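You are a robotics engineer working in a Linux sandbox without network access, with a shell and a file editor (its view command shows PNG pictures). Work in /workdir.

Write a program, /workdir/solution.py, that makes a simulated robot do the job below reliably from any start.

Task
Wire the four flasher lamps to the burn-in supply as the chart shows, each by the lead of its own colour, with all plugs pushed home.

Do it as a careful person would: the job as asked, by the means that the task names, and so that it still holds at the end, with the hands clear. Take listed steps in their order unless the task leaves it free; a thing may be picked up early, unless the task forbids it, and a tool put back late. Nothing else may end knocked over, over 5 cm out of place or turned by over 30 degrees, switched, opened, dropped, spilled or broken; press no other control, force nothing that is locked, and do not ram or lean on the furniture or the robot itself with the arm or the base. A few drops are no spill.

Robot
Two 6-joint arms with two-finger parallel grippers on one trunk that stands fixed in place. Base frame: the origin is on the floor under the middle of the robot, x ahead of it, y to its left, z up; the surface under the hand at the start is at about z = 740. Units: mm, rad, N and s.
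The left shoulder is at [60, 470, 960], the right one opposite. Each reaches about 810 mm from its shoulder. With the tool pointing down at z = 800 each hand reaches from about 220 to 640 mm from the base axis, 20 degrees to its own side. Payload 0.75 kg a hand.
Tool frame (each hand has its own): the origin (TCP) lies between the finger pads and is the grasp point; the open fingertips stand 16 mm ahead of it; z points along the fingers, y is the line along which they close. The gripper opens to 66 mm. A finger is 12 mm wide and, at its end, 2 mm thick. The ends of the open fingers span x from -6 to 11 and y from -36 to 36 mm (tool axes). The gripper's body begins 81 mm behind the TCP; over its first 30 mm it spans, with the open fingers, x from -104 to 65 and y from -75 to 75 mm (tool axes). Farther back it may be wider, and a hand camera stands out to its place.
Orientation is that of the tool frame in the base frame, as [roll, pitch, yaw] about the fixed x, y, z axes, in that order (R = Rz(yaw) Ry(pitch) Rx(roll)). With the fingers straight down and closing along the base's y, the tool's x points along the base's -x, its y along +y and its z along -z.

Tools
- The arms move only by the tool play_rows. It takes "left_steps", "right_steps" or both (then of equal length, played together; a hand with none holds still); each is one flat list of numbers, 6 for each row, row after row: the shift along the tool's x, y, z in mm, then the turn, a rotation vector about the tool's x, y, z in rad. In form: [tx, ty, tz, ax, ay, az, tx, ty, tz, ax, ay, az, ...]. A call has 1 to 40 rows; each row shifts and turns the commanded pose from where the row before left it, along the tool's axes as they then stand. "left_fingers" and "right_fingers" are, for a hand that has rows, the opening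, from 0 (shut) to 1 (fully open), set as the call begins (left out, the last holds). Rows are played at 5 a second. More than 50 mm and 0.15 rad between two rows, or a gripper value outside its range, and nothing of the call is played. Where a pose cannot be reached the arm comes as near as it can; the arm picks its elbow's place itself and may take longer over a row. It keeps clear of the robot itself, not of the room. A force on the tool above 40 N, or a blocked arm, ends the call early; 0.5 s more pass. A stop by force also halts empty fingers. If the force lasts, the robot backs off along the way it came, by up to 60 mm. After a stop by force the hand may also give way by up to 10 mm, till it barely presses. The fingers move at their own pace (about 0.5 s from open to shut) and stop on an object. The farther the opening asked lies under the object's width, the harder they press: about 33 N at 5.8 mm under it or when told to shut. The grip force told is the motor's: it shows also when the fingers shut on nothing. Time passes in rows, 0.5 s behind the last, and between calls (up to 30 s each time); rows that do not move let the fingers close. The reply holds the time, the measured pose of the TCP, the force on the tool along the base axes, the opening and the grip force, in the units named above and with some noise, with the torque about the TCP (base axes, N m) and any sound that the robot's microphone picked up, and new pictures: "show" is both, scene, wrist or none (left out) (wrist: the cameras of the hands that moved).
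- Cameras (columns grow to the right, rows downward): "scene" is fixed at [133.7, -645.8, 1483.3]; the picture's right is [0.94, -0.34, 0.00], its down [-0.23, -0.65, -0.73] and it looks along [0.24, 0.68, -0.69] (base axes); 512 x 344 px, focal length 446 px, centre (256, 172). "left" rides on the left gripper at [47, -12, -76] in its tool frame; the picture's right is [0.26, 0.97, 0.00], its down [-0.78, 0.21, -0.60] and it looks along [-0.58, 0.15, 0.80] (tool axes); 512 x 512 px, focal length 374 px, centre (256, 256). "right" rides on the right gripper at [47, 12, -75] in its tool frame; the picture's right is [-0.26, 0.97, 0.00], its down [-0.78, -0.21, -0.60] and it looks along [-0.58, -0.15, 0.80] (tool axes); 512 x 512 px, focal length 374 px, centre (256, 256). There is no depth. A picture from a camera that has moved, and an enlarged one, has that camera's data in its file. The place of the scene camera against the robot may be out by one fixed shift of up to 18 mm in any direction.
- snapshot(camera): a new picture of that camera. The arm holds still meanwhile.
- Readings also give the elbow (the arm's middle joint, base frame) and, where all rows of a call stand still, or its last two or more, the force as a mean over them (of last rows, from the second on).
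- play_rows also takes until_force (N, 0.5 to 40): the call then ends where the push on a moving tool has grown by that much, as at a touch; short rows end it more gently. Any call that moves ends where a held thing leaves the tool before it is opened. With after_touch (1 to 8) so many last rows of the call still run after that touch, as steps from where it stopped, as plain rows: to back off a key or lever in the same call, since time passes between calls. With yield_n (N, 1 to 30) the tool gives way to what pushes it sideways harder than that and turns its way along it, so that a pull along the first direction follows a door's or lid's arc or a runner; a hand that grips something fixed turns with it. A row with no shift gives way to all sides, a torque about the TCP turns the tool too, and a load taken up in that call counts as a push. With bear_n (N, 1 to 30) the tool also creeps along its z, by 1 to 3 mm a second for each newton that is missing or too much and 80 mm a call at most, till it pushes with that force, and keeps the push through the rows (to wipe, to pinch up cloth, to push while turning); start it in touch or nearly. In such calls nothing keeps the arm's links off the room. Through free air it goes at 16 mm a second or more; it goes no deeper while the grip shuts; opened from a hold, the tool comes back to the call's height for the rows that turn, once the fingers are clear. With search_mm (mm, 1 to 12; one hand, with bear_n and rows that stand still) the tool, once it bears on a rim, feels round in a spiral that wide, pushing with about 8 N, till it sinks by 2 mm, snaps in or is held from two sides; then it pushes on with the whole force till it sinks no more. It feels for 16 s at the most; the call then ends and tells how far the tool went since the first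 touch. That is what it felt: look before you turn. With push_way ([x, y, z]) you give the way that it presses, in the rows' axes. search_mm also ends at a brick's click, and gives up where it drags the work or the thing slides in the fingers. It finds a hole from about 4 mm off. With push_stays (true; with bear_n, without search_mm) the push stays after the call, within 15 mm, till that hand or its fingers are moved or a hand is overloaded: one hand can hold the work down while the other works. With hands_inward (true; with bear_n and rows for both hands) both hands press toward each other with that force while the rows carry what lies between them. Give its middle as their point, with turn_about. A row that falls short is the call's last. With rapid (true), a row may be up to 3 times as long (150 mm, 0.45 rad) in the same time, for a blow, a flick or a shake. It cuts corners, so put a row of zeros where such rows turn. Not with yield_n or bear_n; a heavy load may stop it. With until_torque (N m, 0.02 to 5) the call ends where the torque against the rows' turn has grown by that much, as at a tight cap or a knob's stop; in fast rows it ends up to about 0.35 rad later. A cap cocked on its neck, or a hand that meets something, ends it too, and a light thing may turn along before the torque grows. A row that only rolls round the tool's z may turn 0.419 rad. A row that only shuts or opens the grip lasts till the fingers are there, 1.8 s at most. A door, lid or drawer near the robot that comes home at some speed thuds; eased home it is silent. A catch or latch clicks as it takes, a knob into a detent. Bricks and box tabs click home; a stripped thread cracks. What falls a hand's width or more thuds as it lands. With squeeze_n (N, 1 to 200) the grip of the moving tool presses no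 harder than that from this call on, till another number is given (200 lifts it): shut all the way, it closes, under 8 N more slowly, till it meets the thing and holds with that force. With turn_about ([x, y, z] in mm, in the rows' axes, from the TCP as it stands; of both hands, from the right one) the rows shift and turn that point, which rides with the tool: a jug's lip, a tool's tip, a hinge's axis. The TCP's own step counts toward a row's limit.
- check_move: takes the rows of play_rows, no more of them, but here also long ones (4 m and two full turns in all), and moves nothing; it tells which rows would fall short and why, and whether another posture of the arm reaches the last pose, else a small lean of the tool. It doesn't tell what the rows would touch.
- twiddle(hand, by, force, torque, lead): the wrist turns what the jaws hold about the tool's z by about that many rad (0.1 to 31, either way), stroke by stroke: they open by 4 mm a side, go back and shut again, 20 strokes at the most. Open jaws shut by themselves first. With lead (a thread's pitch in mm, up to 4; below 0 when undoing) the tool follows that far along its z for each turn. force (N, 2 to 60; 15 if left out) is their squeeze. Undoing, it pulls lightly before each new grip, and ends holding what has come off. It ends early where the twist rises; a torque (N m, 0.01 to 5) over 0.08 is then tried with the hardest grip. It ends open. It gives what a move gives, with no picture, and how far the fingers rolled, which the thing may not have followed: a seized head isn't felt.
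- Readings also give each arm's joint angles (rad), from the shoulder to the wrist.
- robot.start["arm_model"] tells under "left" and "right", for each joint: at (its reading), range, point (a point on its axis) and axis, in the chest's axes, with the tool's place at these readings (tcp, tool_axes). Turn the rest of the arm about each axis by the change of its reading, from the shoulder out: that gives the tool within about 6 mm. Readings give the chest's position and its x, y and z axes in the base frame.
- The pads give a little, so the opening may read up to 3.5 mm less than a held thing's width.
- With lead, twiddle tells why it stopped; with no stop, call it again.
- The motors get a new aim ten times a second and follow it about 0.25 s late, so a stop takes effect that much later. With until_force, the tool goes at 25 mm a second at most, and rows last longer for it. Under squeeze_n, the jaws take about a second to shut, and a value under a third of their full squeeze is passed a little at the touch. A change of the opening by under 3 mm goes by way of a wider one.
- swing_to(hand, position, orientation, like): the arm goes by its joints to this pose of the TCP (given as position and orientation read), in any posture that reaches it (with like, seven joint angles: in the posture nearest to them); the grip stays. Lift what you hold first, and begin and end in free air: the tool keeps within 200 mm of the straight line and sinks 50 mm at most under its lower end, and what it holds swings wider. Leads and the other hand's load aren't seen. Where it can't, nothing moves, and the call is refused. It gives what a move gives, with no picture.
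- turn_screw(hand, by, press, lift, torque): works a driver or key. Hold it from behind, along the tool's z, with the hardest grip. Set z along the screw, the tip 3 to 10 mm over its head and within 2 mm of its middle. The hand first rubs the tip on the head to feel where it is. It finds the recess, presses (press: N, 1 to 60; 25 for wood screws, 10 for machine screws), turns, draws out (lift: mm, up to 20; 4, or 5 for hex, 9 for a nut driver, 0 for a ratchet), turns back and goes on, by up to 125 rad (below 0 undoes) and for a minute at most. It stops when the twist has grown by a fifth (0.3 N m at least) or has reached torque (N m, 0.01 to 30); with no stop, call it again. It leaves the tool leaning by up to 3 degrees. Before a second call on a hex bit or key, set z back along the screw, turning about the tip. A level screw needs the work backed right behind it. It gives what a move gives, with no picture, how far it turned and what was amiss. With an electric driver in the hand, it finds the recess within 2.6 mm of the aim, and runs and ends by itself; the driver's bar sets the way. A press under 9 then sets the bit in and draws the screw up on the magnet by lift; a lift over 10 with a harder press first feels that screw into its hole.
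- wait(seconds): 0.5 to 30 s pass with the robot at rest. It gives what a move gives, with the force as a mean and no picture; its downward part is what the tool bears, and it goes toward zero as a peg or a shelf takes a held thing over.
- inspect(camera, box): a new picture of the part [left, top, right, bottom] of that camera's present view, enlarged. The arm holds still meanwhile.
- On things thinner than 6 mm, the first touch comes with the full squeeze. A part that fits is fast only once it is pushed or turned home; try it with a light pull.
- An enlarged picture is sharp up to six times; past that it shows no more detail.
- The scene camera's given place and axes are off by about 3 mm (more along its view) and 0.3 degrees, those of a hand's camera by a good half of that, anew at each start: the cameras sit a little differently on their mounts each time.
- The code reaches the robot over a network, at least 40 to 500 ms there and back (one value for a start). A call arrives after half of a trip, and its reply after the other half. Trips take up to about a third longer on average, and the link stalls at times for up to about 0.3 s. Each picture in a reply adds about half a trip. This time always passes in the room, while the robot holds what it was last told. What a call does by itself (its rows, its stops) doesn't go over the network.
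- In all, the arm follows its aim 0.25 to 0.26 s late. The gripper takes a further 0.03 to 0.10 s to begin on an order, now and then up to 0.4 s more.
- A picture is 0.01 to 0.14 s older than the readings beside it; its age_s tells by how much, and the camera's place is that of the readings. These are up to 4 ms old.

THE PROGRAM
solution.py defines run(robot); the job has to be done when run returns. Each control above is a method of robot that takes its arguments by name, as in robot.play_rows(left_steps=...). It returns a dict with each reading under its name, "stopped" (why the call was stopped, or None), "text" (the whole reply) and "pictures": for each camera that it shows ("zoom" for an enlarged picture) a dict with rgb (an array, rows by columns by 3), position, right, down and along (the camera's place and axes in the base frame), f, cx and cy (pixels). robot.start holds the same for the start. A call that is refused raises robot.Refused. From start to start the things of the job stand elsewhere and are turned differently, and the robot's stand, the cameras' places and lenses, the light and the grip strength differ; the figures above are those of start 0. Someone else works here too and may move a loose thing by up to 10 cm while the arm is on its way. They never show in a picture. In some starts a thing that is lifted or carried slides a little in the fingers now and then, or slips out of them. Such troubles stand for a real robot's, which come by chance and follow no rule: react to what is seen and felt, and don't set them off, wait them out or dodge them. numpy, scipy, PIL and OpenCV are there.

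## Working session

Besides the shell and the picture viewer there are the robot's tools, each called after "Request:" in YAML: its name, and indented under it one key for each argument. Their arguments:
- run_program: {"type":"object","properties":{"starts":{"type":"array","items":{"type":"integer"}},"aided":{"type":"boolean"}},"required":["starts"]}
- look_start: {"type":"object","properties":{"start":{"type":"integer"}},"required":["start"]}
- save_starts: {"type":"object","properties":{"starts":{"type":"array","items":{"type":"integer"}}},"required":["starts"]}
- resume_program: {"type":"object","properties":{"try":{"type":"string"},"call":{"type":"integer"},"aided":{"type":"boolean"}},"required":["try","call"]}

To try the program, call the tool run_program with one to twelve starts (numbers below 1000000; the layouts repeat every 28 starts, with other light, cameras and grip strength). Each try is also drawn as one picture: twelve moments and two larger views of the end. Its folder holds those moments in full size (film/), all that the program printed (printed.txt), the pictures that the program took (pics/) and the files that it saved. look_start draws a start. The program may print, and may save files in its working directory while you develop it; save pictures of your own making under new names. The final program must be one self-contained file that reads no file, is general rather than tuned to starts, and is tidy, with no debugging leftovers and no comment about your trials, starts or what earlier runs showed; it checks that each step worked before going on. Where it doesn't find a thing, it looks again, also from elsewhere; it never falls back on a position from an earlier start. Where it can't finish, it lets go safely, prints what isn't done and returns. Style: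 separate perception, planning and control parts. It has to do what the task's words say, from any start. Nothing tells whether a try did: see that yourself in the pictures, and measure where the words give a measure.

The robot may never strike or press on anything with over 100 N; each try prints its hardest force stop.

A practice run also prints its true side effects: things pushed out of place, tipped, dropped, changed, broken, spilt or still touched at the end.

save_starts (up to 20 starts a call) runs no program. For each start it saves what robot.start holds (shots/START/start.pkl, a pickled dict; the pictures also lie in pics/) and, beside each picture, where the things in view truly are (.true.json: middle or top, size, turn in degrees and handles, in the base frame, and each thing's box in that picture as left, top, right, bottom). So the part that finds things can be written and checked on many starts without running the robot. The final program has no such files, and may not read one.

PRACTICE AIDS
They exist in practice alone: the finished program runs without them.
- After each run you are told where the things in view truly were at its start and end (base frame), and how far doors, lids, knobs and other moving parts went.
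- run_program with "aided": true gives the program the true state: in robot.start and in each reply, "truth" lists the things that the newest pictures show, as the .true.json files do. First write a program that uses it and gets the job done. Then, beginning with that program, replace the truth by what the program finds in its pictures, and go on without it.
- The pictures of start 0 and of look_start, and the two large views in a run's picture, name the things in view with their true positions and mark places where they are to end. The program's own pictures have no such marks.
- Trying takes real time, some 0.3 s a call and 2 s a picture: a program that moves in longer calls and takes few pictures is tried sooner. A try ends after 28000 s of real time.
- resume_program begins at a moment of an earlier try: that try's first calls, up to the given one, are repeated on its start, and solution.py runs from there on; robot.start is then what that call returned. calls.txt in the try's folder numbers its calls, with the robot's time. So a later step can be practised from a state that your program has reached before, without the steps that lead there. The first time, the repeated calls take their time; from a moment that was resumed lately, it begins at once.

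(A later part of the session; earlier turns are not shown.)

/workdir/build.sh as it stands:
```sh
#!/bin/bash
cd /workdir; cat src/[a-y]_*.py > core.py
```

```bash
cd /workdir; cat src/m_arm.py src/n_skills.py src/y_job.py; cat dev.py
```

```text
# ======================================================================================
# Control: one arm
# ======================================================================================

class Failed(Exception):
    """A step did not work; the message says which."""


class Arm:
    """Moves one soft arm through true poses, and keeps track of the aim that its rows add to."""

    FULL_OPENING = 66.0
    FRICTION = np.array([0.004, 0.013, 0.006, 0.002, 0.002, 0.003])
    RESOLUTION = np.array([0.0008, 0.0012, 0.0015, 0.003, 0.002, 0.004])    # the least turn worth asking for
    LEARNING = np.array([0.9, 1.0, 0.9, 0.7, 0.7, 0.7])
    STIFFNESS = np.array([90.0, 265.0, 227.0, 40.0, 60.0, 10.0])    # N m per rad

    def __init__(self, robot, side):
        self.robot, self.side = robot, side
        start = robot.start
        self.kin = Kinematics(start["arm_model"][side], start["chest position"])
        self.read(start)
        self.aim = self.q.copy()
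        self.bias = np.zeros(6)
        self.gains = np.ones(3)
        self.model = ArmModel(self.kin, self.kin.forward(self.q).inv() * pose_of(start["pictures"][side]))
        self.lookout = self.kin.inverse(mirrored(side, 325, 290, 1065, -1.68, -0.3))

    def read(self, reply):
        side = self.side
        self.reply = reply
        self.reading = Pose(reply[side + "_position"],
                            Rotation.from_euler("xyz", reply[side + "_orientation"]).as_matrix())
        q = self.kin.inverse(self.reading)
        self.q = np.array(reply[side + "_joint angles"])[Kinematics.JOINTS] if q is None else q
        self.width = reply[side + "_gripper_width"]
        self.force = np.array(reply.get(side + "_mean force", reply[side + "_force"]), float)

    @property
    def pose(self):
        return self.model.tool(self.q)

    def view_of(self, reply, name):
        """A reply's picture at its true pose. The picture's own axes give the newest angles of the wrist."""
        if self.side + "_position" in reply:
            self.read(reply)
        view = View(reply["pictures"][name], self.side, self.q, self.gains)
        axes = view.pose.R @ self.model.mount.R.T
        q = self.kin.inverse(Pose(self.reading.p + self.kin.hand * (axes - self.reading.R)[:, 2], axes))
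        if q is not None:
            view.q = self.q = q
        view.pose = self.model.camera(view.q)
        for sign, shift in itertools.product((1, -1), ((2, 0, 2), (-2, -2, 2))):
            view.hide(self.pose.to_world(finger_points(self.width, sign) + np.multiply(shift, [1, sign, 1])))
        return view

    def look(self):
        return self.view_of(self.robot.snapshot(camera=self.side), self.side)

    def zoom(self, point, span):
        """An enlarged picture that covers span mm around a point."""
        lens = self.robot.start["pictures"][self.side]
        size = lens["rgb"].shape[0]
        x, y, z = self.model.camera(self.q).to_local(point)
        half = int(np.clip(lens["f"] * span / max(z, 30) / 2, size / 12, size / 2))
        u, v = np.clip(np.array([lens["cx"], lens["cy"]]) + lens["f"] * np.array([x, y]) / max(z, 30), half, size - half)
        box = [int(u) - half, int(v) - half, int(u) + half, int(v) + half]
        return self.view_of(self.robot.inspect(camera=self.side, box=box), "zoom")

    def send(self, rows, opening=None, **options):
        options[self.side + "_steps"] = [float(x) for row in rows for x in row]
        if opening is not None:
            options[self.side + "_fingers"] = float(np.clip(opening / self.FULL_OPENING, 0, 1))
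        self.read(self.robot.play_rows(**options))
        return self.reply

    def play(self, aims, rest=1, **options):
        """Leads the aim through these postures, in rows as long as they may be."""
        path = [self.aim]
        for aim in aims:
            path += self.joint_path(path[-1], aim, 48.0, 0.145)
        poses = [self.kin.forward(aim) for aim in path]
        steps = [before.inv() * after for before, after in zip(poses, poses[1:])]
        rows = [np.r_[step.p, log_rot(step.R)] for step in steps] + [np.zeros(6)] * rest
        self.aim = path[-1]
        for first in range(0, len(rows), 40):
            reply = self.send(rows[first:first + 40], **options)
            if reply["stopped"] or any("out of reach" in key for key in reply):
                self.aim = self.q.copy()
                raise Failed(f"the {self.side} arm was stopped: {reply['stopped'] or 'out of reach'}")

    def joint_path(self, start, goal, shift, turn):
        """Even steps to the goal, each within this shift and turn of the tool."""
        count = 1
        while True:
            path = [start + (goal - start) * k / count for k in range(count + 1)]
            poses = [self.kin.forward(q) for q in path]
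            need = max(max(np.linalg.norm(b.p - a.p) / shift, np.linalg.norm(log_rot(a.R.T @ b.R)) / turn)
                       for a, b in zip(poses, poses[1:]))
            if need <= 1:
                return path[1:]
            count = max(count + 1, int(count * need))

    def posture(self, pose):
        q = self.model.joints_for(pose)
        if self.kin.margin(q) < -0.07:
            raise Failed(f"the {self.side} hand can't reach a pose on its way")
        return q

    def line(self, start, pose, step):
        """Postures that take the tool straight to a pose, turning it as the joints would on their own way there."""
        origin, postures = self.model.tool(start).p, self.joint_path(start, self.posture(pose), step, 0.11)
        for k, q in enumerate(postures, 1):
            straight = self.model.joints_for(Pose(origin + (pose.p - origin) * k / len(postures), self.model.tool(q).R))
            fit = self.kin.margin(straight) > min(0, self.kin.margin(q)) and np.abs(straight - q).max() < 0.6
            yield straight if fit else q

    def move(self, *poses, step=30.0, **options):
        """Through true poses. Each joint is aimed ahead by its friction and by the sag it last showed."""
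        start, aims = self.q, []
        at, lag, way = self.q, self.aim - self.q, np.zeros(6)
        for pose in poses:
            for q in self.line(at, pose, step):
                turns = np.abs(q - at) > self.RESOLUTION
                way = np.where(turns, np.sign(q - at), way)
                lag = np.where(turns, self.bias + way * self.friction(q), lag)
                aims.append(q + lag)
                at = q
        self.play(aims, **options)
        gain = 1.0 if np.abs(at - start)[:3].max() > 0.1 else 0.6
        self.bias += gain * self.LEARNING * np.clip(at - self.q, -0.015, 0.015) * (way != 0)

    def press(self, pose, point, force):
        """Aims at a pose, and beyond it by what the soft joints need for that point to push with this force.

        The arm is several times stiffer along its reach than across it, so a plain shift would push askew.
        """
        q = self.posture(pose)
        way = np.sign(self.posture(pose.shifted(np.asarray(force) / 20)) - q)
        aim = q + self.bias + way * self.friction(q) + self.model.torques(q, point, force) / self.STIFFNESS
        self.play(self.joint_path(self.aim, aim, 9.0, 0.11), rest=2)

    def friction(self, q):
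        """By how much each turning joint trails its aim; the shoulder's share grows with the reach."""
        reach = np.hypot(*(self.kin.chain(q)[1][3] - self.kin.shoulder)[:2])
        return self.FRICTION * [1, reach / 500, 1, 1, 1, 1]

    def withdraw(self):
        """Opens the hand and takes it to its lookout, high over its own half of the table."""
        self.move(self.model.tool(self.lookout), step=42.0, opening=self.FULL_OPENING, rest=2)

    def grip(self, opening, rows=3, **options):
        self.send([np.zeros(6)] * rows, opening, **options)
        return self.width


# ======================================================================================
# Control: the steps of the job
# ======================================================================================

def survey(arms):
    """Calibrates both arms on pictures of the bench, finds the sockets and reads the chart.

    From then on the arms move in the bench frame. Returns the sockets.
    """
    models = {side: arm.model for side, arm in arms.items()}
    views, supply = [], []
    for arm in arms.values():
        arm.withdraw()
    for attempt in range(5):
        for side, arm in arms.items():
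            sign = 1 if side == "left" else -1
            if supply:
                sights = [(np.mean(supply, 0) + [10, sign * 200, 20], (200, 260, 320), 2),
                          (np.mean(supply, 0) + [20, 0, 30], (190, 250, 310), 3)]
            else:
                sights = [([580, sign * 60 * attempt, TABLE_GUESS + 70], (340, 400, 460), 5)]
            for target, distances, count in sights:
                taken = [arm.lookout] + [view.q for view in views if view.side == side]
                for pose in viewpoints(arm.model, side, target, distances, count, taken):
                    arm.move(pose, step=42.0, rest=2, show="wrist")
                    views.append(arm.view_of(arm.reply, side))
            arm.withdraw()
            arm.gains[:] = white_gains([view.rgb for view in views if view.side == side])
        for view in views:
            view.layers.clear()
        points, fits = calibrate(models, views, feature_tracks(views))
        views_used = [view for view, count in zip(views, fits) if count >= 20]
        supply, lamps = find_front(views_used, points)
        log('survey', len(points), fits.astype(int), len(supply), list(lamps))
        if len(lamps) == 4 and min(sum(view.side == side for view in views_used) for side in SIDES) >= 7:
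            bench = bench_frame(supply, lamps)
            order = read_chart(views_used, bench)
            if order:
                for model in models.values():
                    model.base = bench.inv()
                return [Socket(kind, colour, bench.to_local(point)) for colour, supply_point in zip(order, supply)
                        for kind, point in (("supply", supply_point), ("lamp", lamps[colour]))]
    raise Failed("the supply, the four lamps and the chart were not all found")


def pick_up(arm, plug, hold):
    """Takes a lead by a hold, aimed anew from close by, and lifts it. Returns the plug's pose in the tool frame."""
    opening = 24 if hold.on_body else 16
    arm.move(hold.tool.shifted(HAND_LIFT * UP), hold.tool.shifted(48 * UP), opening=40, rest=2)
    view = arm.zoom(plug.pose.to_world([-15, 0, 0]), 80)
    pose, share = fit_lying_plug([view], plug.colour, plug.pose)
    log('hover', share, plug.pose.to_local(pose.p), pose.p[2], log_rot(plug.pose.R.T @ pose.R) * 57.3)
    keep('hover', view, pose)
    if share < 0.45:
        if hold.on_body:
            raise Failed(f"the {plug.colour} plug is no longer where it was seen")
        pose = plug.pose
    tool = level(pose) * level(plug.pose).inv() * hold.tool
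    arm.move(tool.shifted(18 * UP), opening=opening, step=15.0)
    arm.move(tool.shifted(9 * UP))
    arm.move(tool, step=5.0)
    miss = tool.to_local(arm.pose.p)
    width = arm.grip(0)
    log('grip', miss, width)
    if not (9 < width < 12.6 if hold.on_body else 1 < width < 9):
        raise Failed(f"the fingers shut to {width:.1f} mm, which is not the {plug.colour} lead")
    held = held_by(arm.pose, pose) if hold.on_body else arm.pose.inv() * level(pose)
    arm.move(arm.pose.shifted((CARRY_HEIGHT - PLUG_HALF) * UP), step=14.0)
    check_hold(arm, width)
    return held


def check_hold(arm, width):
    if arm.width < 0.7 * width:
        raise Failed(f"the lead slipped out of the {arm.side} hand")


def lay_down(arm, spot, held):
    """Brings what the hand holds to a pose on the table, and lets go there."""
    width, tool = arm.width, spot * held.inv()
    arm.move(tool.shifted((CARRY_HEIGHT - PLUG_HALF) * UP), step=22.0)
    check_hold(arm, width)
    arm.move(tool.shifted(14 * UP), step=15.0)
    arm.move(tool.shifted(1.5 * UP), step=6.0)
    arm.grip(24)
    arm.move(tool.shifted(30 * UP), tool.shifted(HAND_LIFT * UP))


class Insertion:
    """Guides a plug in the hand into its socket, by the hand's camera and then by feel."""

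    VIEW_GAP = 15.0    # from this far before the socket, its rim shows beyond the plug

    def __init__(self, arm, socket, held, planner):
        self.arm, self.socket, self.held, self.planner = arm, socket, held, planner
        self.hole, self.roll = socket.point.copy(), 0.0

    @property
    def tip(self):
        """Where the pin's tip is, from the middle of the socket's mouth."""
        return (self.arm.pose * self.held).to_world(PIN_TIP) - self.hole

    def tool_at(self, depth, y=0.0, z=0.0):
        return Pose(self.hole + [depth - PIN, y, z], rot_x(self.roll)) * self.held.inv()

    def choose_roll(self):
        self.roll, cost = self.planner.way_in(self.arm.side, self.held, self.socket)
        if cost == np.inf:
            raise Failed(f"the plug lies so in the hand that it can't go into {self.socket}")

    def sight(self):
        """Comes up to the socket and measures both it and the plug in one picture. False if they need a new look."""
        arm = self.arm
        _, y, z = rot_x(self.roll)[:, 1] * (-3 if arm.side == "left" else 3)
        arm.move(self.tool_at(-38, y, z + 5), self.tool_at(-self.VIEW_GAP, y, z), step=15.0, rest=2)
        check_hold(arm, 2 * PLUG_HALF)
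        view = arm.zoom((arm.pose * self.held).to_world([-3, 0, 0]), 62)
        pose, share = fit_held_plug(view, self.socket.colour, arm.pose * self.held)
        hole = find_socket(view, self.socket, self.hole, pose)
        change = (arm.pose * self.held).inv() * pose
        log('sight', round(share, 2), change.p, log_rot(change.R) * 57.3, 'hole', None if hole is None else hole - self.socket.point, 'roll', round(self.roll, 2))
        keep('sight', view, pose, hole)
        if share < 0.4:
            raise Failed(f"the {self.socket.colour} plug does not show between the fingers")
        self.held = arm.pose.inv() * pose
        if np.linalg.norm(change.to_world(PIN_TIP) - PIN_TIP) > 5.5:
            self.choose_roll()
            return False
        if hole is not None:
            self.hole = hole
        return True

    def push(self, force, depth, aside=(0, 0)):
        tool = self.tool_at(depth, *aside)
        self.arm.press(tool, (tool * self.held).to_world(PIN_TIP), [force, 0, 0])
        log('   push', force, self.tip, self.arm.force, self.arm.reply.get("heard"))
        return "snap" in str(self.arm.reply.get("heard"))

    def enter(self, aside):
        """Leads the pin in and pushes, harder step by step. True once it has snapped home."""
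        for depth in (-9, -5, -2):
            self.arm.move(self.tool_at(depth, *aside))
        log('   before', self.tip)
        snapped = self.push(2, 2.5, aside)
        for force in (6, 10, 13, 17, 21):
            depth, *here = self.tip
            if snapped or (force > 13 and depth < 2.5):
                break
            snapped = self.push(force, depth + 1.5, here if depth > 2.5 else aside)
        return snapped

    def holds(self):
        """Pushes a last time, and tries the plug with a light pull."""
        depth, *here = self.tip
        self.push(13, depth + 0.5, here)
        depth, *here = self.tip
        self.push(-5, depth, here)
        held = self.tip[0] > depth - 1.5
        self.push(0, depth, here)
        return held

    def run(self):
        arm = self.arm
        self.choose_roll()
        arm.move(self.tool_at(-70, 0, CARRY_HEIGHT - SOCKET_HEIGHT), step=22.0)
        for aside in ((0, 0), (0, 0), (0, 0), (0, 1.3), (0, -1.3), (1.3, 0), (-1.3, 0)):
            if not self.sight():
                continue
            if self.enter(aside) and self.holds():
                self.socket.filled, self.socket.roll = True, self.roll
                arm.grip(19)
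                arm.move(arm.pose.nudged([0, 0, -22, 0, 0, 0]), step=8.0)
                arm.move(arm.pose.shifted([-30, 0, 70]))
                return
            depth, *here = self.tip
            if depth < 2.5:
                self.hole[0] += np.clip(depth, -2, 2)
            self.push(-3, -6, here)
        raise Failed(f"the plug would not go into {self.socket}")


class Job:
    """Looks at the table, makes the next move, and looks again, until all plugs are home."""

    def __init__(self, robot):
        self.arms = {side: Arm(robot, side) for side in SIDES}
        self.sockets, self.planner = [], None

    def look(self):
        table = Table([arm.look() for arm in self.arms.values()], self.sockets)
        wanted = Counter(socket.colour for socket in self.sockets if not socket.filled)
        return table, [plug for colour, count in wanted.items() for plug in table.plugs(colour, count)]

    def make(self, move):
        arm = self.arms[move.hold.side]
        try:
            held = pick_up(arm, move.plug, move.hold)
            if move.socket:
                Insertion(arm, move.socket, held, self.planner).run()
            else:
                lay_down(arm, move.goal, held)
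        except Failed as trouble:
            print(f"Trying again, as {trouble}.")
            self.planner.failures[move.hold.name] += 1
            self.let_go(arm)
        arm.withdraw()

    def let_go(self, arm):
        """Lays down what the hand still holds, away from the sockets, and raises the hand."""
        if arm.pose.p[2] > 30 and 1 < arm.width < 14:
            arm.move(arm.pose.shifted([min(0, -95 - arm.pose.p[0]), 0, 0]), step=15.0)
            arm.move(arm.pose.shifted((26 - arm.pose.p[2]) * UP), step=10.0)
        arm.grip(max(arm.width, 22))
        arm.move(arm.pose.shifted(max(0, HAND_LIFT - arm.pose.p[2]) * UP), step=20.0)

    def run(self):
        self.sockets = survey(self.arms)
        self.planner = Planner({side: arm.model for side, arm in self.arms.items()}, self.sockets)
        checkpoint(self)
        self.wire()

    def wire(self):
        for _ in range(30):
            table, plugs = self.look()
            move = self.planner.next_move(plugs, table)
            note_table(self, table, plugs, move)
            if move is None:
                break
            self.make(move)


import sys,pickle,time; sys.path.insert(0,'/workdir')
from core import *
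np.set_printoptions(precision=2,suppress=True,linewidth=170)
def arms_cal(robot,start):
    A={s:Arm(robot,s) for s in SIDES}
    m=pickle.load(open(f'/workdir/runs/005_start{start}/calib.pkl','rb'))[0]
    for s in SIDES: A[s].model.errors=m[s].errors
    return A
from PIL import Image
def draw_plug(v,pose,im=None,k=1):
    import core
    if im is None: im=cv2.resize(v.rgb,None,fx=k,fy=k,interpolation=cv2.INTER_CUBIC)
    for part,c in ((core.BODY_POINTS,(255,255,255)),(core.BOOT_POINTS,(255,0,255)),(core.PIN_POINTS,(0,255,255))):
        h=hull_of(v,pose,part)[1]; cv2.polylines(im,[np.int32(np.clip((h+.5)*k-.5,-5000,5000)*16)],True,c,1,cv2.LINE_AA,4)
    return im
def save(ims,cols=4,size=None,out='/workdir/tmp/s.png',flip=True,labels=None):
    ims=[np.ascontiguousarray(i[::-1,::-1] if flip else i) for i in ims]
    if size: ims=[cv2.resize(i,(size,size*i.shape[0]//i.shape[1]),interpolation=cv2.INTER_AREA) for i in ims]
    for i,l in zip(ims,labels or []): cv2.putText(i,str(l),(3,14),0,.45,(255,255,0),1,cv2.LINE_AA)
    cols=min(cols,len(ims))
    while len(ims)%cols: ims.append(np.zeros_like(ims[0]))
    Image.fromarray(np.vstack([np.hstack(ims[i:i+cols]) for i in range(0,len(ims),cols)])).save(out)
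class Resumed:
    """robot with the original start's model and the resumed readings"""
    def __init__(s,robot,start):
        s._r=robot; s0=pickle.load(open(f'/workdir/shots/{start}/start.pkl','rb')); s.start=s0; s.now=robot.start
    def __getattr__(s,k): return getattr(s._r,k)
def gains_for(start):
    log=pickle.load(open(f'/workdir/runs/005_start{start}/log.pkl','rb'))
    return {s:white_gains([r['pictures'][s]['rgb'] for r in log if s in r['pictures']]) for s in SIDES}
BASEKEYS=set('stopped text time_s pictures truth'.split())
def extra(r): return {k:v for k,v in r.items() if k not in BASEKEYS and not k.startswith(('left_','right_','chest')) and 'allow a turn' not in k}
def plot(series,w=700,h=170,marks=(),title=''):
    im=np.full((h,w,3),255,np.uint8); lo=min(np.min(s) for s in series); hi=max(np.max(s) for s in series)+1e-9
    X=lambda i,n:int(30+i*(w-35)/max(n-1,1)); Y=lambda v:int(h-6-(v-lo)/(hi-lo)*(h-12))
    step=10**np.floor(np.log10(hi-lo)); step/=2 if (hi-lo)/step<3 else 1
    for v in np.arange(np.ceil(lo/step),hi/step)*step:
        cv2.line(im,(30,Y(v)),(w,Y(v)),(220,220,220)); cv2.putText(im,'%g'%v,(0,Y(v)+4),0,.35,(0,0,0),1,cv2.LINE_AA)
    for m in marks: cv2.line(im,(X(m,len(series[0])),0),(X(m,len(series[0])),h),(200,230,200))
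    for s,c in zip(series,((0,0,255),(255,0,0),(0,160,0),(200,0,200),(0,0,0))):
        p=np.int32([(X(i,len(s)),Y(v)) for i,v in enumerate(s)]); cv2.polylines(im,[p],False,c,1,cv2.LINE_AA)
        for x in p: cv2.circle(im,tuple(int(t) for t in x),2,c,-1)
    cv2.putText(im,title,(35,12),0,.4,(0,0,0),1,cv2.LINE_AA)
    return im
def draw_table(tb,PL,extra_poses=()):
    cols=dict(red=(255,40,40),yellow=(255,230,0),green=(0,220,60),blue=(60,110,255))
    im=np.clip(sum(tb.layers[c][...,None]*np.array(cols[c]) for c in COLOURS)+40*tb.seen[...,None],0,255).astype(np.uint8)
    px=lambda P:np.int32((np.asarray(P)[...,:2]-tb.CORNER)[...,::-1])
    for p in PL:
        cv2.polylines(im,[px(p.pose.to_world([(9,0,0),(0,6,0),(-25,6,0),(-25,-6,0),(0,-6,0)]))],True,(255,255,255))
        for c in tb.cable_behind(p): cv2.circle(im,tuple(px(c.p).tolist()),1,(255,0,255),-1)
    for p in extra_poses: cv2.polylines(im,[px(p.to_world([(9,0,0),(0,6,0),(-25,6,0),(-25,-6,0),(0,-6,0)]))],True,(0,255,255))
    return np.ascontiguousarray(im[::-1,::-1])
```

```bash
cd /workdir; ./build.sh; python -c "import core"
```

```text
(no output)
```

Request:
run_program:
  starts: [0]

```text
start 0: the program crashed; ended at 943 s after 437 calls; force stops 1, the hardest at 41 N; side effects: none; picture: runs/018_start0/film.png
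truly, at the start (base frame, mm): blue lead middle [336.0, 239.0, 742.0]; blue plug middle [332.0, 115.0, 746.0], turned 105.0 degrees; blue plug middle [375.0, 122.0, 746.0], turned 105.0 degrees; yellow lead middle [490.0, 100.0, 742.0]; yellow plug middle [434.0, 2.0, 746.0], turned 52.0 degrees; yellow plug middle [470.0, -24.0, 746.0], turned 60.0 degrees; green lead middle [427.0, -312.0, 742.0]; green plug middle [379.0, -198.0, 746.0], turned -72.0 degrees; green plug middle [421.0, -189.0, 746.0], turned -86.0 degrees; red lead middle [395.0, -178.0, 744.0]; red plug middle [373.0, -57.0, 746.0], turned -104.0 degrees; red plug middle [417.0, -60.0, 746.0], turned -72.0 degrees; parts holder middle [483.0, 408.0, 748.0], turned -90.0 degrees
truly, at the end (base frame, mm): blue lead middle [433.0, -140.0, 759.0]; blue plug middle [509.0, -300.0, 778.0], turned 102.0 degrees; blue plug middle [510.0, -67.0, 778.0], turned 100.0 degrees; yellow lead middle [409.0, -55.0, 755.0]; yellow plug middle [363.0, -231.0, 746.0], turned -132.0 degrees; yellow plug middle [510.0, 20.0, 778.0], turned -88.0 degrees; green lead middle [423.0, -29.0, 760.0]; green plug middle [509.0, 114.0, 778.0], turned -125.0 degrees; green plug middle [509.0, -111.0, 778.0], turned -148.0 degrees; red lead middle [409.0, 75.0, 757.0]; red plug middle [509.0, 210.0, 777.0], turned 180.0 degrees; red plug middle [510.0, -23.0, 778.0], turned -89.0 degrees; yellow fuse middle [439.0, 385.0, 760.0], turned 0.0 degrees; black knob middle [353.0, 415.0, 749.0], turned -90.0 degrees; buzzer middle [439.0, 431.0, 761.0], turned -90.0 degrees; orange terminal plug middle [483.0, 385.0, 760.0], turned 90.0 degrees
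Trying again, as the yellow plug is no longer where it was seen.
Trying again, as the yellow plug is no longer where it was seen.
Trying again, as the fingers shut to 0.1 mm, which is not the yellow lead.
Trying again, as the fingers shut to 0.2 mm, which is not the yellow lead.
Trying again, as the fingers shut to 13.4 mm, which is not the yellow lead.
Trying again, as the fingers shut to 12.7 mm, which is not the yellow lead.
Trying again, as the lead slipped out of the right hand.
Traceback (most recent call last):
  File "/workdir/core.py", line 1380, in make
    lay_down(arm, move.goal, held)
    ~~~~~~~~^^^^^^^^^^^^^^^^^^^^^^
  File "/workdir/core.py", line 1261, in lay_down
    check_hold(arm, width)
    ~~~~~~~~~~^^^^^^^^^^^^
  File "/workdir/core.py", line 1254, in check_hold
    raise Failed(f"the lead slipped out of the {arm.side} hand")
core.Failed: the lead slipped out of the right hand

During handling of the above exception, another exception occurred:

Traceback (most recent call last):
  File "solution.py", line 4, in run
    core.Job(hooks.Counting(robot)).run()
    ~~~~~~~~~~~~~~~~~~~~~~~~~~~~~~~~~~~^^
  File "/workdir/core.py", line 1399, in run
    self.wire()
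    ~~~~~~~~~^^
  File "/workdir/core.py", line 1408, in wire
    self.make(move)
    ~~~~~~~~~^^^^^^
  File "/workdir/core.py", line 1384, in make
    self.let_go(arm)
    ~~~~~~~~~~~^^^^^
  File "/workdir/core.py", line 1391, in let_go
    arm.move(arm.pose.shifted((26 - arm.pose.p[2]) * UP), step=10.0)
    ~~~~~~~~^^^^^^^^^^^^^^^^^^^^^^^^^^^^^^^^^^^^^^^^^^^^^^^^^^^^^^^^
  File "/workdir/core.py", line 1152, in move
    self.play(aims, **options)
    ~~~~~~~~~^^^^^^^^^^^^^^^^^
  File "/workdir/core.py", line 1113, in play
    raise Failed(f"the {self.side} arm was stopped: {reply['stopped'] or 'out of reach'}")
core.Failed: the right arm was stopped: stopped in row 7 (right hand): the force on the tool passed its limit at 41 N (the readings are from after the stop); the commanded pose is now the measured one
```

```bash
cd /workdir; cut -c1-200 runs/018_start0/log.txt
```

```text
survey 183 [131  85  93  75  24 126  64  74  41  17] 4 ['red', 'yellow', 'green', 'blue']
survey 474 [217 129 194  93  31 213 100 143  80  51  44 203 238   2  92   4  52 203  56 105] 4 ['red', 'yellow', 'green', 'blue']
   !! 27 {'taken': ''}
   !! 28 {'taken': ''}
== k1 call 28 t 492 y(-61,10,-126|0.95) y(-96,36,-126|0.95) r(-148,0,87|0.94) r(-104,-2,87|0.93) b(-146,154,-81|0.98) b(-189,147,-81|0.97) g(-146,-141,103|0.78) g(-103,-131,103|0.77)
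MOVE red [-104.3   -1.6    4.4] ('red', 'body', 'right') 0.0 -> supply cost 5.4
   !! 30 {'2.19 times; it has an f, cx and cy of its own': ''}
hover 0.96 [ 0.6  1.1 -0.3] 4.01 [ 6.4 -0.1 -0.1]
grip [ 0.6  1.1 -1. ] 10.9
   !! 38 {'2.49 times; it has an f, cx and cy of its own': ''}
sight 0.97 [-0.6  1.8  0.6] [0.  1.9 0.6] hole [0.  0.3 0.8] roll 0.2
   before [-2.6  0.6 -0.1]
   push 2 [2.5 0.4 0.3] [-6.7 -5.4  1.5] None
   push 6 [4.6 0.2 0.5] [-13.7  -8.4   2.1] None
   push 10 [9.2 0.  0.3] [-13.4  -5.8   0.9] snap
   push 13 [ 9.7 -0.   0.2] [-21.7  -9.9   2. ] None
   push -5 [9.2 0.6 0.7] [ 8.4  3.7 -3.3] None
   push 0 [9.4 0.6 0.5] [ 3.6  4.3 -0.2] None
   !! 52 {'taken': ''}
   !! 53 {'taken': ''}
== k4 call 53 t 561 y(-61,10,-126|0.98) y(-96,36,-126|0.96) r(-146,2,56|0.89) b(-146,152,-81|0.97) b(-189,146,-81|0.94) g(-148,-141,103|0.58) g(-104,-130,103|0.56)
MOVE red [-146.     2.     6.3] ('red', 'body', 'right') 0.2 -> (array([-135.,   45.,    6.]), 0) cost 2.1
   !! 55 {'2.31 times; it has an f, cx and cy of its own': ''}
hover 1.0 [ 0.7 -0.1 -1.4] 4.98 [-9.4 -0.5 -1.4]
grip [ 0.7 -0.2 -1. ] 10.7
   !! 67 {'taken': ''}
   !! 68 {'taken': ''}
== k6 call 68 t 604 y(-61,10,-126|0.95) y(-96,36,-126|0.95) r(-129,67,26|1.00) b(-146,152,-81|0.97) b(-189,146,-81|0.95) g(-104,-131,103|0.89) g(-147,-141,103|0.85)
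MOVE red [-128.5   66.6    6.3] ('red', 'body', 'left') 0.2 -> lamp cost 0.2
   !! 70 {'2.19 times; it has an f, cx and cy of its own': ''}
hover 0.94 [ 0.4 -0.1 -1.6] 4.81 [-19.    1.4  -0.9]
grip [-0.7 -0.1 -0.7] 11.0
   !! 78 {'2.44 times; it has an f, cx and cy of its own': ''}
sight 0.95 [-1.  -0.   1.2] [-0.1 -3.1  0.1] hole None roll 0.0
   before [-2.1 -0.4  0.1]
   push 2 [ 0.9 -0.7  0.5] [-8.7  4.2  3. ] None
   push 6 [ 2.9 -0.6  0.5] [-9.9  3.3  2.1] None
   push 10 [ 5.3 -0.6  0.8] [-15.    4.1   1.2] None
   push 13 [ 7.6 -0.5  0.8] [-19.2   5.3   1.4] snap
   push 13 [ 7.7 -0.5  0.7] [-21.1   5.9   2.8] None
   push -5 [ 7.3 -0.3  1. ] [ 8.9 -2.4 -5.2] None
   push 0 [ 7.2 -0.4  1. ] [-0.8  1.2 -3.5] None
   !! 93 {'taken': ''}
   !! 94 {'taken': ''}
== k9 call 94 t 670 y(-62,11,-126|0.92) y(-97,37,-125|0.84) b(-190,149,-80|0.89) b(-147,155,-83|0.83) g(-104,-129,103|0.76) g(-147,-139,103|0.73)
MOVE green [-103.8 -129.     5.1] ('green', 'body', 'right') 0.0 -> supply cost 5.4
   !! 96 {'2.15 times; it has an f, cx and cy of its own': ''}
hover 0.87 [-0.4  1.3 -1.1] 3.81 [ 7.8 -0.9  0.2]
grip [ 0.3  0.7 -0.8] 10.8
   !! 104 {'2.49 times; it has an f, cx and cy of its own': ''}
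sight 0.87 [-1.3  1.9  0.9] [0.1 1.8 1. ] hole [0.  0.5 0.2] roll 0.0
   before [-3.4 -0.3 -0.1]
   push 2 [ 3.2  0.7 -0.4] [-6.3 -4.1  1.7] None
   push 6 [ 5.3  0.2 -0.4] [-12.5  -6.1   3. ] None
   push 10 [ 9.4  0.  -0.2] [-12.6  -3.6   1.4] snap
   push 13 [ 9.8  0.1 -0.5] [-25.1 -10.8   5.6] None
   push -5 [9.3 0.7 0. ] [10.4  5.5 -3. ] None
   push 0 [ 9.3  0.5 -0.1] [ 0.2 -0.4 -1.3] None
   !! 118 {'taken': ''}
   !! 119 {'taken': ''}
== k12 call 119 t 740 y(-61,12,-126|0.95) y(-96,38,-126|0.92) b(-189,148,-82|0.89) b(-146,156,-82|0.86) g(-224,-81,109|0.78)
MOVE green [-224.3  -81.3    2.5] ('green', 'body', 'right') 0.0 -> (array([-148.,    0.,    6.]), 0) cost 2.0
   !! 121 {'2.19 times; it has an f, cx and cy of its own': ''}
hover 0.89 [1.1 0.5 1. ] 3.57 [ 2.8  0.5 -0.5]
grip [-0.7  1.5 -3.3] 10.8
   !! 133 {'taken': ''}
   !! 134 {'taken': ''}
== k14 call 134 t 787 y(-60,12,-126|0.94) y(-95,38,-126|0.91) b(-188,148,-82|0.87) b(-145,155,-82|0.86) g(-146,26,40|0.75)
MOVE green [-145.7   25.6    4.7] ('green', 'body', 'left') 1.2 -> lamp cost 1.4
   !! 136 {'2.21 times; it has an f, cx and cy of its own': ''}
hover 0.87 [ 0.2 -1.8 -1.2] 2.99 [-19.4  -0.6  -0.2]
grip [-2.9 -3.6 -4.7] 10.6
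   !! 144 {'2.49 times; it has an f, cx and cy of its own': ''}
sight 0.82 [-1.8  0.   3.5] [ 0.1  1.4 -0.7] hole None roll 0.0
   before [-2.1 -1.  -0.5]
   push 2 [ 1.6 -0.8 -0. ] [-7.3  5.   1.4] None
   push 6 [ 3.1 -0.4 -0.1] [-10.3   4.3   0.4] None
   push 10 [ 8.4 -0.6  0.1] [-11.9   2.7  -0.5] snap
   push 13 [ 8.8 -0.7 -0.1] [-20.8   7.4   2.1] None
   push -5 [ 8.5 -0.5  0.1] [11.  -5.3 -3.2] None
   push 0 [ 8.4 -0.7  0.2] [-2.6  3.  -3.9] None
   !! 158 {'taken': ''}
   !! 159 {'taken': ''}
== k17 call 159 t 853 y(-61,11,-126|0.98) y(-96,37,-126|0.91) b(-190,147,-81|0.96) b(-146,154,-82|0.88)
MOVE blue [-146.3  153.6    5.2] ('blue', 'body', 'left') 1.2 -> (array([-109.,    0.,    6.]), -40) cost 8.2
   !! 161 {'2.13 times; it has an f, cx and cy of its own': ''}
hover 0.82 [ 0.7  0.4 -0.6] 4.61 [5.2 1.  0.4]
grip [-0.3  0.7 -2. ] 10.9
   !! 173 {'taken': ''}
   !! 174 {'taken': ''}
== k19 call 174 t 903 y(-61,12,-126|1.00) y(-96,37,-127|0.93) b(-115,0,-71|1.00) b(-192,146,-80|0.94)
MOVE blue [-114.8    0.5    5.5] ('blue', 'body', 'right') 1.3 -> supply cost 6.5
   !! 176 {'2.17 times; it has an f, cx and cy of its own': ''}
hover 0.88 [ 0.3  0.9 -0.3] 5.22 [-2.   2.7  0.3]
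grip [-0.3  0.1 -1.7] 10.9
   !! 184 {'2.49 times; it has an f, cx and cy of its own': ''}
sight 0.82 [0.6 1.4 0.1] [-0.  -3.5 -0.9] hole [0.  0.3 0.6] roll 0.0
   before [-2.4  1.8  0.6]
   push 2 [1.6 0.8 0.1] [-8.5 -6.9  2.2] None
   push 6 [ 4.   0.5 -0. ] [-11.   -6.5   1.6] None
   push 10 [ 8.3  0.2 -0.1] [-13.2  -5.9   1.4] snap
   push 13 [ 9.5  0.1 -0.1] [-21.6  -9.7   3.8] None
   push -5 [8.9 0.5 0.9] [ 8.4  3.8 -2.3] None
   push 0 [9.  0.2 0.8] [-3.2 -3.9 -1.9] None
   !! 198 {'taken': ''}
   !! 199 {'taken': ''}
== k22 call 199 t 979 y(-61,11,-126|0.90) y(-96,36,-126|0.77) b(-287,149,-153|0.97)
MOVE blue [-287.4  148.6    6.9] ('blue', 'body', 'left') 0.0 -> (array([-187.,  -30.,    6.]), -40) cost 2.2
   !! 201 {'2.15 times; it has an f, cx and cy of its own': ''}
hover 0.93 [-0.2 -0.6  0.1] 6.91 [-5.6  3.1 -0.4]
grip [-0.2 -1.3  1.3] 11.1
   !! 213 {'taken': ''}
   !! 214 {'taken': ''}
== k24 call 214 t 1027 y(-61,12,-126|0.90) y(-97,37,-126|0.78) b(-188,-34,-47|1.00)
MOVE blue [-188.   -34.1    7.1] ('blue', 'body', 'right') 0.0 -> lamp cost 0.2
   !! 216 {'2.17 times; it has an f, cx and cy of its own': ''}
hover 0.9 [ 1.7 -0.9 -1.5] 5.63 [-0.9  1.1 -0. ]
grip [-1.1  0.5 -0.3] 10.8
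   !! 224 {'2.44 times; it has an f, cx and cy of its own': ''}
sight 0.86 [-1.4  1.8 -0.1] [-0.  -2.1 -0. ] hole [ 0.  -0.1  0.2] roll -0.1
   before [-2.9 -0.4  0. ]
   push 2 [1.8 0.5 0.3] [-8.7 -1.8  3. ] None
   push 6 [4.  0.4 0.2] [-12.2  -2.8   3.4] None
   push 10 [7.6 0.4 0.6] [-12.6  -2.    0.8] snap
   push 13 [8.8 0.5 0.1] [-20.5  -3.6   1.3] None
   push -5 [8.5 0.8 0.4] [ 8.1  2.9 -2.7] None
   push 0 [8.6 0.7 0.3] [-2.4 -0.7 -0.7] None
   !! 238 {'taken': ''}
   !! 239 {'taken': ''}
== k27 call 239 t 1106 y(-61,11,-127|0.87) y(-274,331,-180|0.70)
MOVE yellow [-273.7  331.     6.1] ('yellow', 'body', 'left') 0.9 -> supply cost 8.7
   !! 241 {'2.21 times; it has an f, cx and cy of its own': ''}
hover 0.26 [-2.1 -2.  -0.1] 5.35 [-6.7 -1.  -0.1]
PRINT Trying again, as the yellow plug is no longer where it was seen.
   !! 245 {'taken': ''}
   !! 246 {'taken': ''}
== k29 call 246 t 1122 y(-61,9,-127|0.87) y(-272,332,-180|0.67)
MOVE yellow [-271.7  332.2    6. ] ('yellow', 'body', 'left') 2.9 -> supply cost 10.7
   !! 248 {'2.25 times; it has an f, cx and cy of its own': ''}
hover 0.36 [-5.4 -0.5 -0.2] 5.75 [-14.6  -0.5   0.5]
PRINT Trying again, as the yellow plug is no longer where it was seen.
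   !! 252 {'taken': ''}
   !! 253 {'taken': ''}
== k31 call 253 t 1140 y(-60,9,-127|0.87) y(-275,332,-180|0.70)
MOVE yellow [-60.3   9.2   2.5] ('yellow', 1, 'left') 3.6 -> (array([-109.,   90.,    6.]), -80) cost 11.2
   !! 255 {'2.53 times; it has an f, cx and cy of its own': ''}
hover 1.0 [1.5 0.6 0.5] 3.02 [-2.8  0.4 -0.2]
grip [ 0.4  3.1 -2.1] 1.8
   !! 267 {'taken': ''}
   !! 268 {'taken': ''}
== k33 call 268 t 1186 y(-275,332,-180|0.72) y(-98,87,-61|0.70)
MOVE yellow [-98.1  87.2   5.7] ('yellow', 'body', 'right') 1.9 -> (array([-187.,   45.,    6.]), -60) cost 9.3
   !! 270 {'2.41 times; it has an f, cx and cy of its own': ''}
hover 0.93 [-1.9  2.5 -1.8] 4.63 [-1.5 -1.2  9.5]
grip [ 1.   0.3 -1.1] 11.0
   !! 282 {'taken': ''}
   !! 283 {'taken': ''}
== k35 call 283 t 1227 y(-188,46,-67|1.00) y(-272,330,-180|0.69)
MOVE yellow [-188.3   45.8    6.1] ('yellow', 'body', 'right') 1.4 -> supply cost 7.2
   !! 285 {'2.15 times; it has an f, cx and cy of its own': ''}
hover 0.98 [ 1.2  0.1 -0.6] 5.56 [-1.9  1.6 -0.2]
grip [-0.5  0.2 -2.6] 10.8
   !! 293 {'2.49 times; it has an f, cx and cy of its own': ''}
sight 0.95 [ 1.4  1.4 -0.2] [-0.1 -0.9 -0.5] hole [0.  0.2 0.9] roll 0.3
   before [-2.   0.5 -0.3]
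   push 2 [2.1 0.6 0.5] [-9.2 -8.   1.6] None
   push 6 [4.2 0.2 0.5] [-8.1 -3.   1.3] None
   push 10 [ 9.1 -0.1  0.8] [-15.1  -7.7   0.5] snap
   push 13 [9.8 0.3 0.4] [-21.  -10.4   2.2] None
   push -5 [9.5 0.9 0.7] [12.4  8.9 -4. ] None
   push 0 [9.3 0.1 0.7] [-4.2 -5.  -2.3] None
   !! 307 {'taken': ''}
   !! 308 {'taken': ''}
== k38 call 308 t 1289 y(-243,330,4|0.73)
MOVE yellow [-243.   330.     6.1] ('yellow', 0, 'left') 2.2 -> (array([-200.,   60.,    6.]), 0) cost 3.9
   !! 310 {'2.56 times; it has an f, cx and cy of its own': ''}
hover 0.28 [-1.1 -1.  -0.7] 5.72 [ 8.9 -1.5 -5.5]
grip [-0.6 -0.9  0.4] 0.1
PRINT Trying again, as the fingers shut to 0.1 mm, which is not the yellow lead.
   !! 318 {'taken': ''}
   !! 319 {'taken': ''}
== k40 call 319 t 1308 y(-110,-22,-96|0.90)
MOVE yellow [-109.9  -22.4    6.9] ('yellow', 5, 'left') 4.1 -> (array([-161.,  -90.,    6.]), -60) cost 6.2
   !! 321 {'3.37 times; it has an f, cx and cy of its own': ''}
hover 0.79 [ 1.1  0.8 -0.7] 6.09 [10.3 -0.8 -1.8]
grip [-0.2  0.5 -4.1] 0.2
PRINT Trying again, as the fingers shut to 0.2 mm, which is not the yellow lead.
   !! 329 {'taken': ''}
   !! 330 {'taken': ''}
== k42 call 330 t 1339 y(-108,-17,-114|0.81)
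MOVE yellow [-108.1  -17.4    5.7] ('yellow', 'body', 'right') 3.7 -> (array([-148.,  -90.,    6.]), -40) cost 5.8
   !! 332 {'2.31 times; it has an f, cx and cy of its own': ''}
hover 0.72 [1.5 0.6 0.1] 5.71 [ 2.1 -1.4 -2.2]
grip [ 0.1 -0.1  0.4] 10.7
   !! 344 {'taken': ''}
   !! 345 {'taken': ''}
== k44 call 345 t 1400 y(-167,-95,-93|0.97)
MOVE yellow [-166.9  -95.2    6.8] ('yellow', 'body', 'right') 0.0 -> lamp cost 0.3
   !! 347 {'2.19 times; it has an f, cx and cy of its own': ''}
hover 0.98 [-0.1  0.3  0.5] 7.26 [25.2  0.9  0.4]
grip [-0.5  1.9  0.8] 13.4
PRINT Trying again, as the fingers shut to 13.4 mm, which is not the yellow lead.
   !! 355 {'taken': ''}
   !! 356 {'taken': ''}
== k46 call 356 t 1424 y(-163,-95,-91|0.93)
MOVE yellow [-162.9  -95.5    6.4] ('yellow', 'body', 'right') 2.0 -> lamp cost 2.3
   !! 358 {'2.19 times; it has an f, cx and cy of its own': ''}
hover 0.98 [0.5 0.3 0.3] 6.77 [25.1  1.4  0.5]
grip [-0.3 -0.1 -0.3] 12.7
PRINT Trying again, as the fingers shut to 12.7 mm, which is not the yellow lead.
   !! 366 {'taken': ''}
   !! 367 {'taken': ''}
== k48 call 367 t 1447 y(-161,-95,-90|0.92)
MOVE yellow [-161.   -95.3    6.4] ('yellow', 0, 'right') 2.0 -> (array([-148., -135.,    6.]), 0) cost 4.0
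   !! 369 {'2.53 times; it has an f, cx and cy of its own': ''}
hover 0.98 [ 0.8 -0.4  1. ] 7.35 [24.9  1.6 -0.1]
grip [0.6 0.3 0.9] 3.9
   !! 381 {'taken': ''}
   !! 382 {'taken': ''}
== k50 call 382 t 1495 y(-160,-164,-60|0.94)
MOVE yellow [-159.8 -163.9    3.6] ('yellow', 0, 'right') 2.0 -> (array([-109., -195.,    6.]), -60) cost 3.8
   !! 384 {'2.59 times; it has an f, cx and cy of its own': ''}
hover 0.99 [-0.3 -0.6  2.8] 6.46 [-29.4   0.2  -0.8]
grip [ 0.1 -0.5 -0.5] 4.6
   !! 396 {'taken': ''}
   !! 397 {'taken': ''}
== k52 call 397 t 1531 y(-107,-190,-55|0.93)
MOVE yellow [-106.5 -189.9    3.1] ('yellow', 0, 'right') 2.0 -> (array([-148., -210.,    6.]), -40) cost 4.0
   !! 399 {'2.59 times; it has an f, cx and cy of its own': ''}
hover 0.99 [-1.3 -0.7  3. ] 6.19 [-32.1   0.7  -0.2]
grip [ 0.8 -0.3 -0.4] 4.5
   !! 411 {'taken': ''}
   !! 412 {'taken': ''}
== k54 call 412 t 1574 y(-150,-219,-56|0.92)
MOVE yellow [-150.5 -219.3    3.1] ('yellow', 0, 'right') 2.0 -> (array([-109., -195.,    6.]), -40) cost 3.8
   !! 414 {'2.59 times; it has an f, cx and cy of its own': ''}
hover 0.99 [-0.8 -1.2  3. ] 6.32 [-26.6   0.2  -0.3]
grip [ 0.3 -0.6  0.3] 4.4
   !! 426 {'taken': ''}
   !! 427 {'taken': ''}
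== k56 call 427 t 1610 y(-108,-198,-45|0.95)
MOVE yellow [-108.  -198.1    4.5] ('yellow', 0, 'right') 2.0 -> (array([-161., -195.,    6.]), -40) cost 4.0
   !! 429 {'2.56 times; it has an f, cx and cy of its own': ''}
hover 1.0 [-1.6 -0.3  2.3] 6.82 [-31.2   1.9   0.8]
grip [ 1.  -0.6 -0.9] 3.9
PRINT Trying again, as the lead slipped out of the right hand.
   !! 437 {'stopped in row 7 (right hand)': 'the force on the tool passed its limit at 41 N (the readings are from after the stop); the commanded pose is now the measured one'}
```

View /workdir/runs/018_start0/film.png

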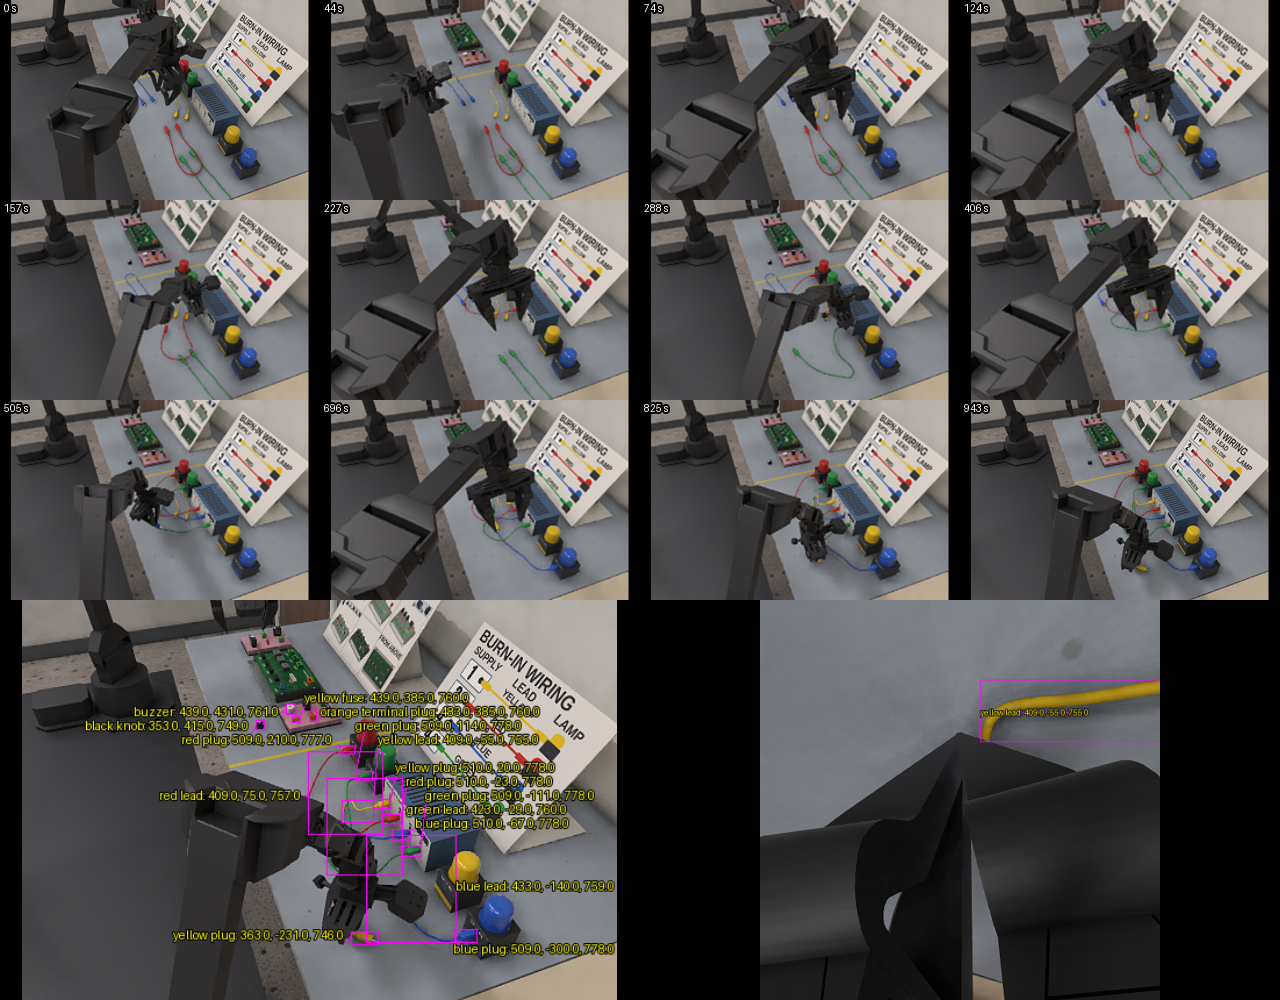

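```bash
cd /workdir; ls -la --time-style=full-iso runs/018_start0 | head -20; ls -la --time-style=full-iso runs/018_start0/pics | head -50 | awk '{print $7,$9}' | tr '\n' ' '; head -32 runs/018_start0/calls.txt | cut -c1-100; for s in 1 2 5 12 18 21 22 23; do stat -c '%w %y %n' runs/017_start$s; done; nproc; uptime
```

```text
total 140820
drwxr-xr-x  4 agent agent    4096 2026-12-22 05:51:51.802934480 +0000 .
drwxr-xr-x 27 agent agent    4096 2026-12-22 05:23:56.790873260 +0000 ..
-rw-r--r--  1 agent agent    9369 1970-01-01 00:00:00.000000000 +0000 calls.txt
-rw-r--r--  1 agent agent 2110108 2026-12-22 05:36:17.495576486 +0000 ck_119.pkl
-rw-r--r--  1 agent agent 2110108 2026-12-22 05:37:04.886770591 +0000 ck_134.pkl
-rw-r--r--  1 agent agent 2110118 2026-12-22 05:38:10.260708075 +0000 ck_159.pkl
-rw-r--r--  1 agent agent 2110118 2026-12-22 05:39:00.949527064 +0000 ck_174.pkl
-rw-r--r--  1 agent agent 2110128 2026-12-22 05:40:16.977282452 +0000 ck_199.pkl
-rw-r--r--  1 agent agent 2110128 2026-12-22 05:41:05.112069273 +0000 ck_214.pkl
-rw-r--r--  1 agent agent 2110138 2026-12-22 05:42:23.448676954 +0000 ck_239.pkl
-rw-r--r--  1 agent agent 2110157 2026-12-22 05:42:39.514148386 +0000 ck_246.pkl
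-rw-r--r--  1 agent agent 2110157 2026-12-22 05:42:57.408252800 +0000 ck_253.pkl
-rw-r--r--  1 agent agent 2110078 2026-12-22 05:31:42.791726130 +0000 ck_26.pkl
-rw-r--r--  1 agent agent 2110157 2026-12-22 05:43:43.190238401 +0000 ck_268.pkl
-rw-r--r--  1 agent agent 2110078 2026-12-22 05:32:09.707769696 +0000 ck_28.pkl
-rw-r--r--  1 agent agent 2110157 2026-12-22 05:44:24.373838856 +0000 ck_283.pkl
-rw-r--r--  1 agent agent 2110167 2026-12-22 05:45:26.444856666 +0000 ck_308.pkl
-rw-r--r--  1 agent agent 2110181 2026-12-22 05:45:46.104057885 +0000 ck_319.pkl
-rw-r--r--  1 agent agent 2110194 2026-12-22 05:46:16.354649601 +0000 ck_330.pkl
  05:50:53.641068674 . 05:51:51.802934480 .. 00:00:00.000000000 000_left.json 00:00:00.000000000 000_left.png 00:00:00.000000000 000_right.json 00:00:00.000000000 000_right.png 00:00:00.000000000 000_scene.json 00:00:00.000000000 000_scene.png 00:00:00.000000000 004_left.json 00:00:00.000000000 004_left.png 00:00:00.000000000 006_left.json 00:00:00.000000000 006_left.png 00:00:00.000000000 007_left.json 00:00:00.000000000 007_left.png 00:00:00.000000000 009_left.json 00:00:00.000000000 009_left.png 00:00:00.000000000 011_left.json 00:00:00.000000000 011_left.png 00:00:00.000000000 014_right.json 00:00:00.000000000 014_right.png 00:00:00.000000000 016_right.json 00:00:00.000000000 016_right.png 00:00:00.000000000 017_right.json 00:00:00.000000000 017_right.png 00:00:00.000000000 019_right.json 00:00:00.000000000 019_right.png 00:00:00.000000000 021_right.json 00:00:00.000000000 021_right.png 00:00:00.000000000 024_left.json 00:00:00.000000000 024_left.png 00:00:00.000000000 026_left.json 00:00:00.000000000 026_left.png 00:00:00.000000000 027_left.json 00:00:00.000000000 027_left.png 00:00:00.000000000 029_left.json 00:00:00.000000000 029_left.png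 00:00:00.000000000 030_left.json 00:00:00.000000000 030_left.png 00:00:00.000000000 033_right.json 00:00:00.000000000 033_right.png 00:00:00.000000000 035_right.json 00:00:00.000000000 035_right.png 00:00:00.000000000 036_right.json 00:00:00.000000000 036_right.png 00:00:00.000000000 038_right.json 00:00:00.000000000 038_right.png 00:00:00.000000000 039_right.json 00:00:00.000000000 039_right.png 00:00:00.000000000 042_left.json 1 4.2 s play_rows
2 8.6 s play_rows
3 15.0 s play_rows
4 19.6 s play_rows
5 24.3 s play_rows
6 29.7 s play_rows
7 33.7 s play_rows
8 37.4 s play_rows
9 43.8 s play_rows
10 48.4 s play_rows
11 53.1 s play_rows
12 58.5 s play_rows
13 62.6 s play_rows
14 66.2 s play_rows
15 74.0 s play_rows
16 78.2 s play_rows
17 81.7 s play_rows
18 85.7 s play_rows
19 88.6 s play_rows
20 92.4 s play_rows
21 99.5 s play_rows
22 103.9 s play_rows
23 107.0 s play_rows
24 111.0 s play_rows
25 114.1 s play_rows
26 117.7 s play_rows
27 123.7 s snapshot
28 124.0 s snapshot
29 133.4 s play_rows
30 133.6 s inspect
31 135.1 s play_rows
32 136.2 s play_rows
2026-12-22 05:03:33.054828533 +0000 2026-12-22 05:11:37.338846233 +0000 runs/017_start1
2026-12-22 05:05:14.042832224 +0000 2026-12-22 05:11:57.298846963 +0000 runs/017_start2
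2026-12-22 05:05:10.198832083 +0000 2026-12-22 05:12:26.982848048 +0000 runs/017_start5
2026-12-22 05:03:25.242828247 +0000 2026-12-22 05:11:43.930846474 +0000 runs/017_start12
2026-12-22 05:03:31.474828475 +0000 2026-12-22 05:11:51.078846735 +0000 runs/017_start18
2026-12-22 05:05:12.014832150 +0000 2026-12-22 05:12:03.738847198 +0000 runs/017_start21
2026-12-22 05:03:28.506828367 +0000 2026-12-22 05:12:10.458847444 +0000 runs/017_start22
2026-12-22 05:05:03.590831842 +0000 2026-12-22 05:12:19.754847783 +0000 runs/017_start23
2
 05:52:30 up  2:57,  0 users,  load average: 0.21, 0.08, 0.08
```

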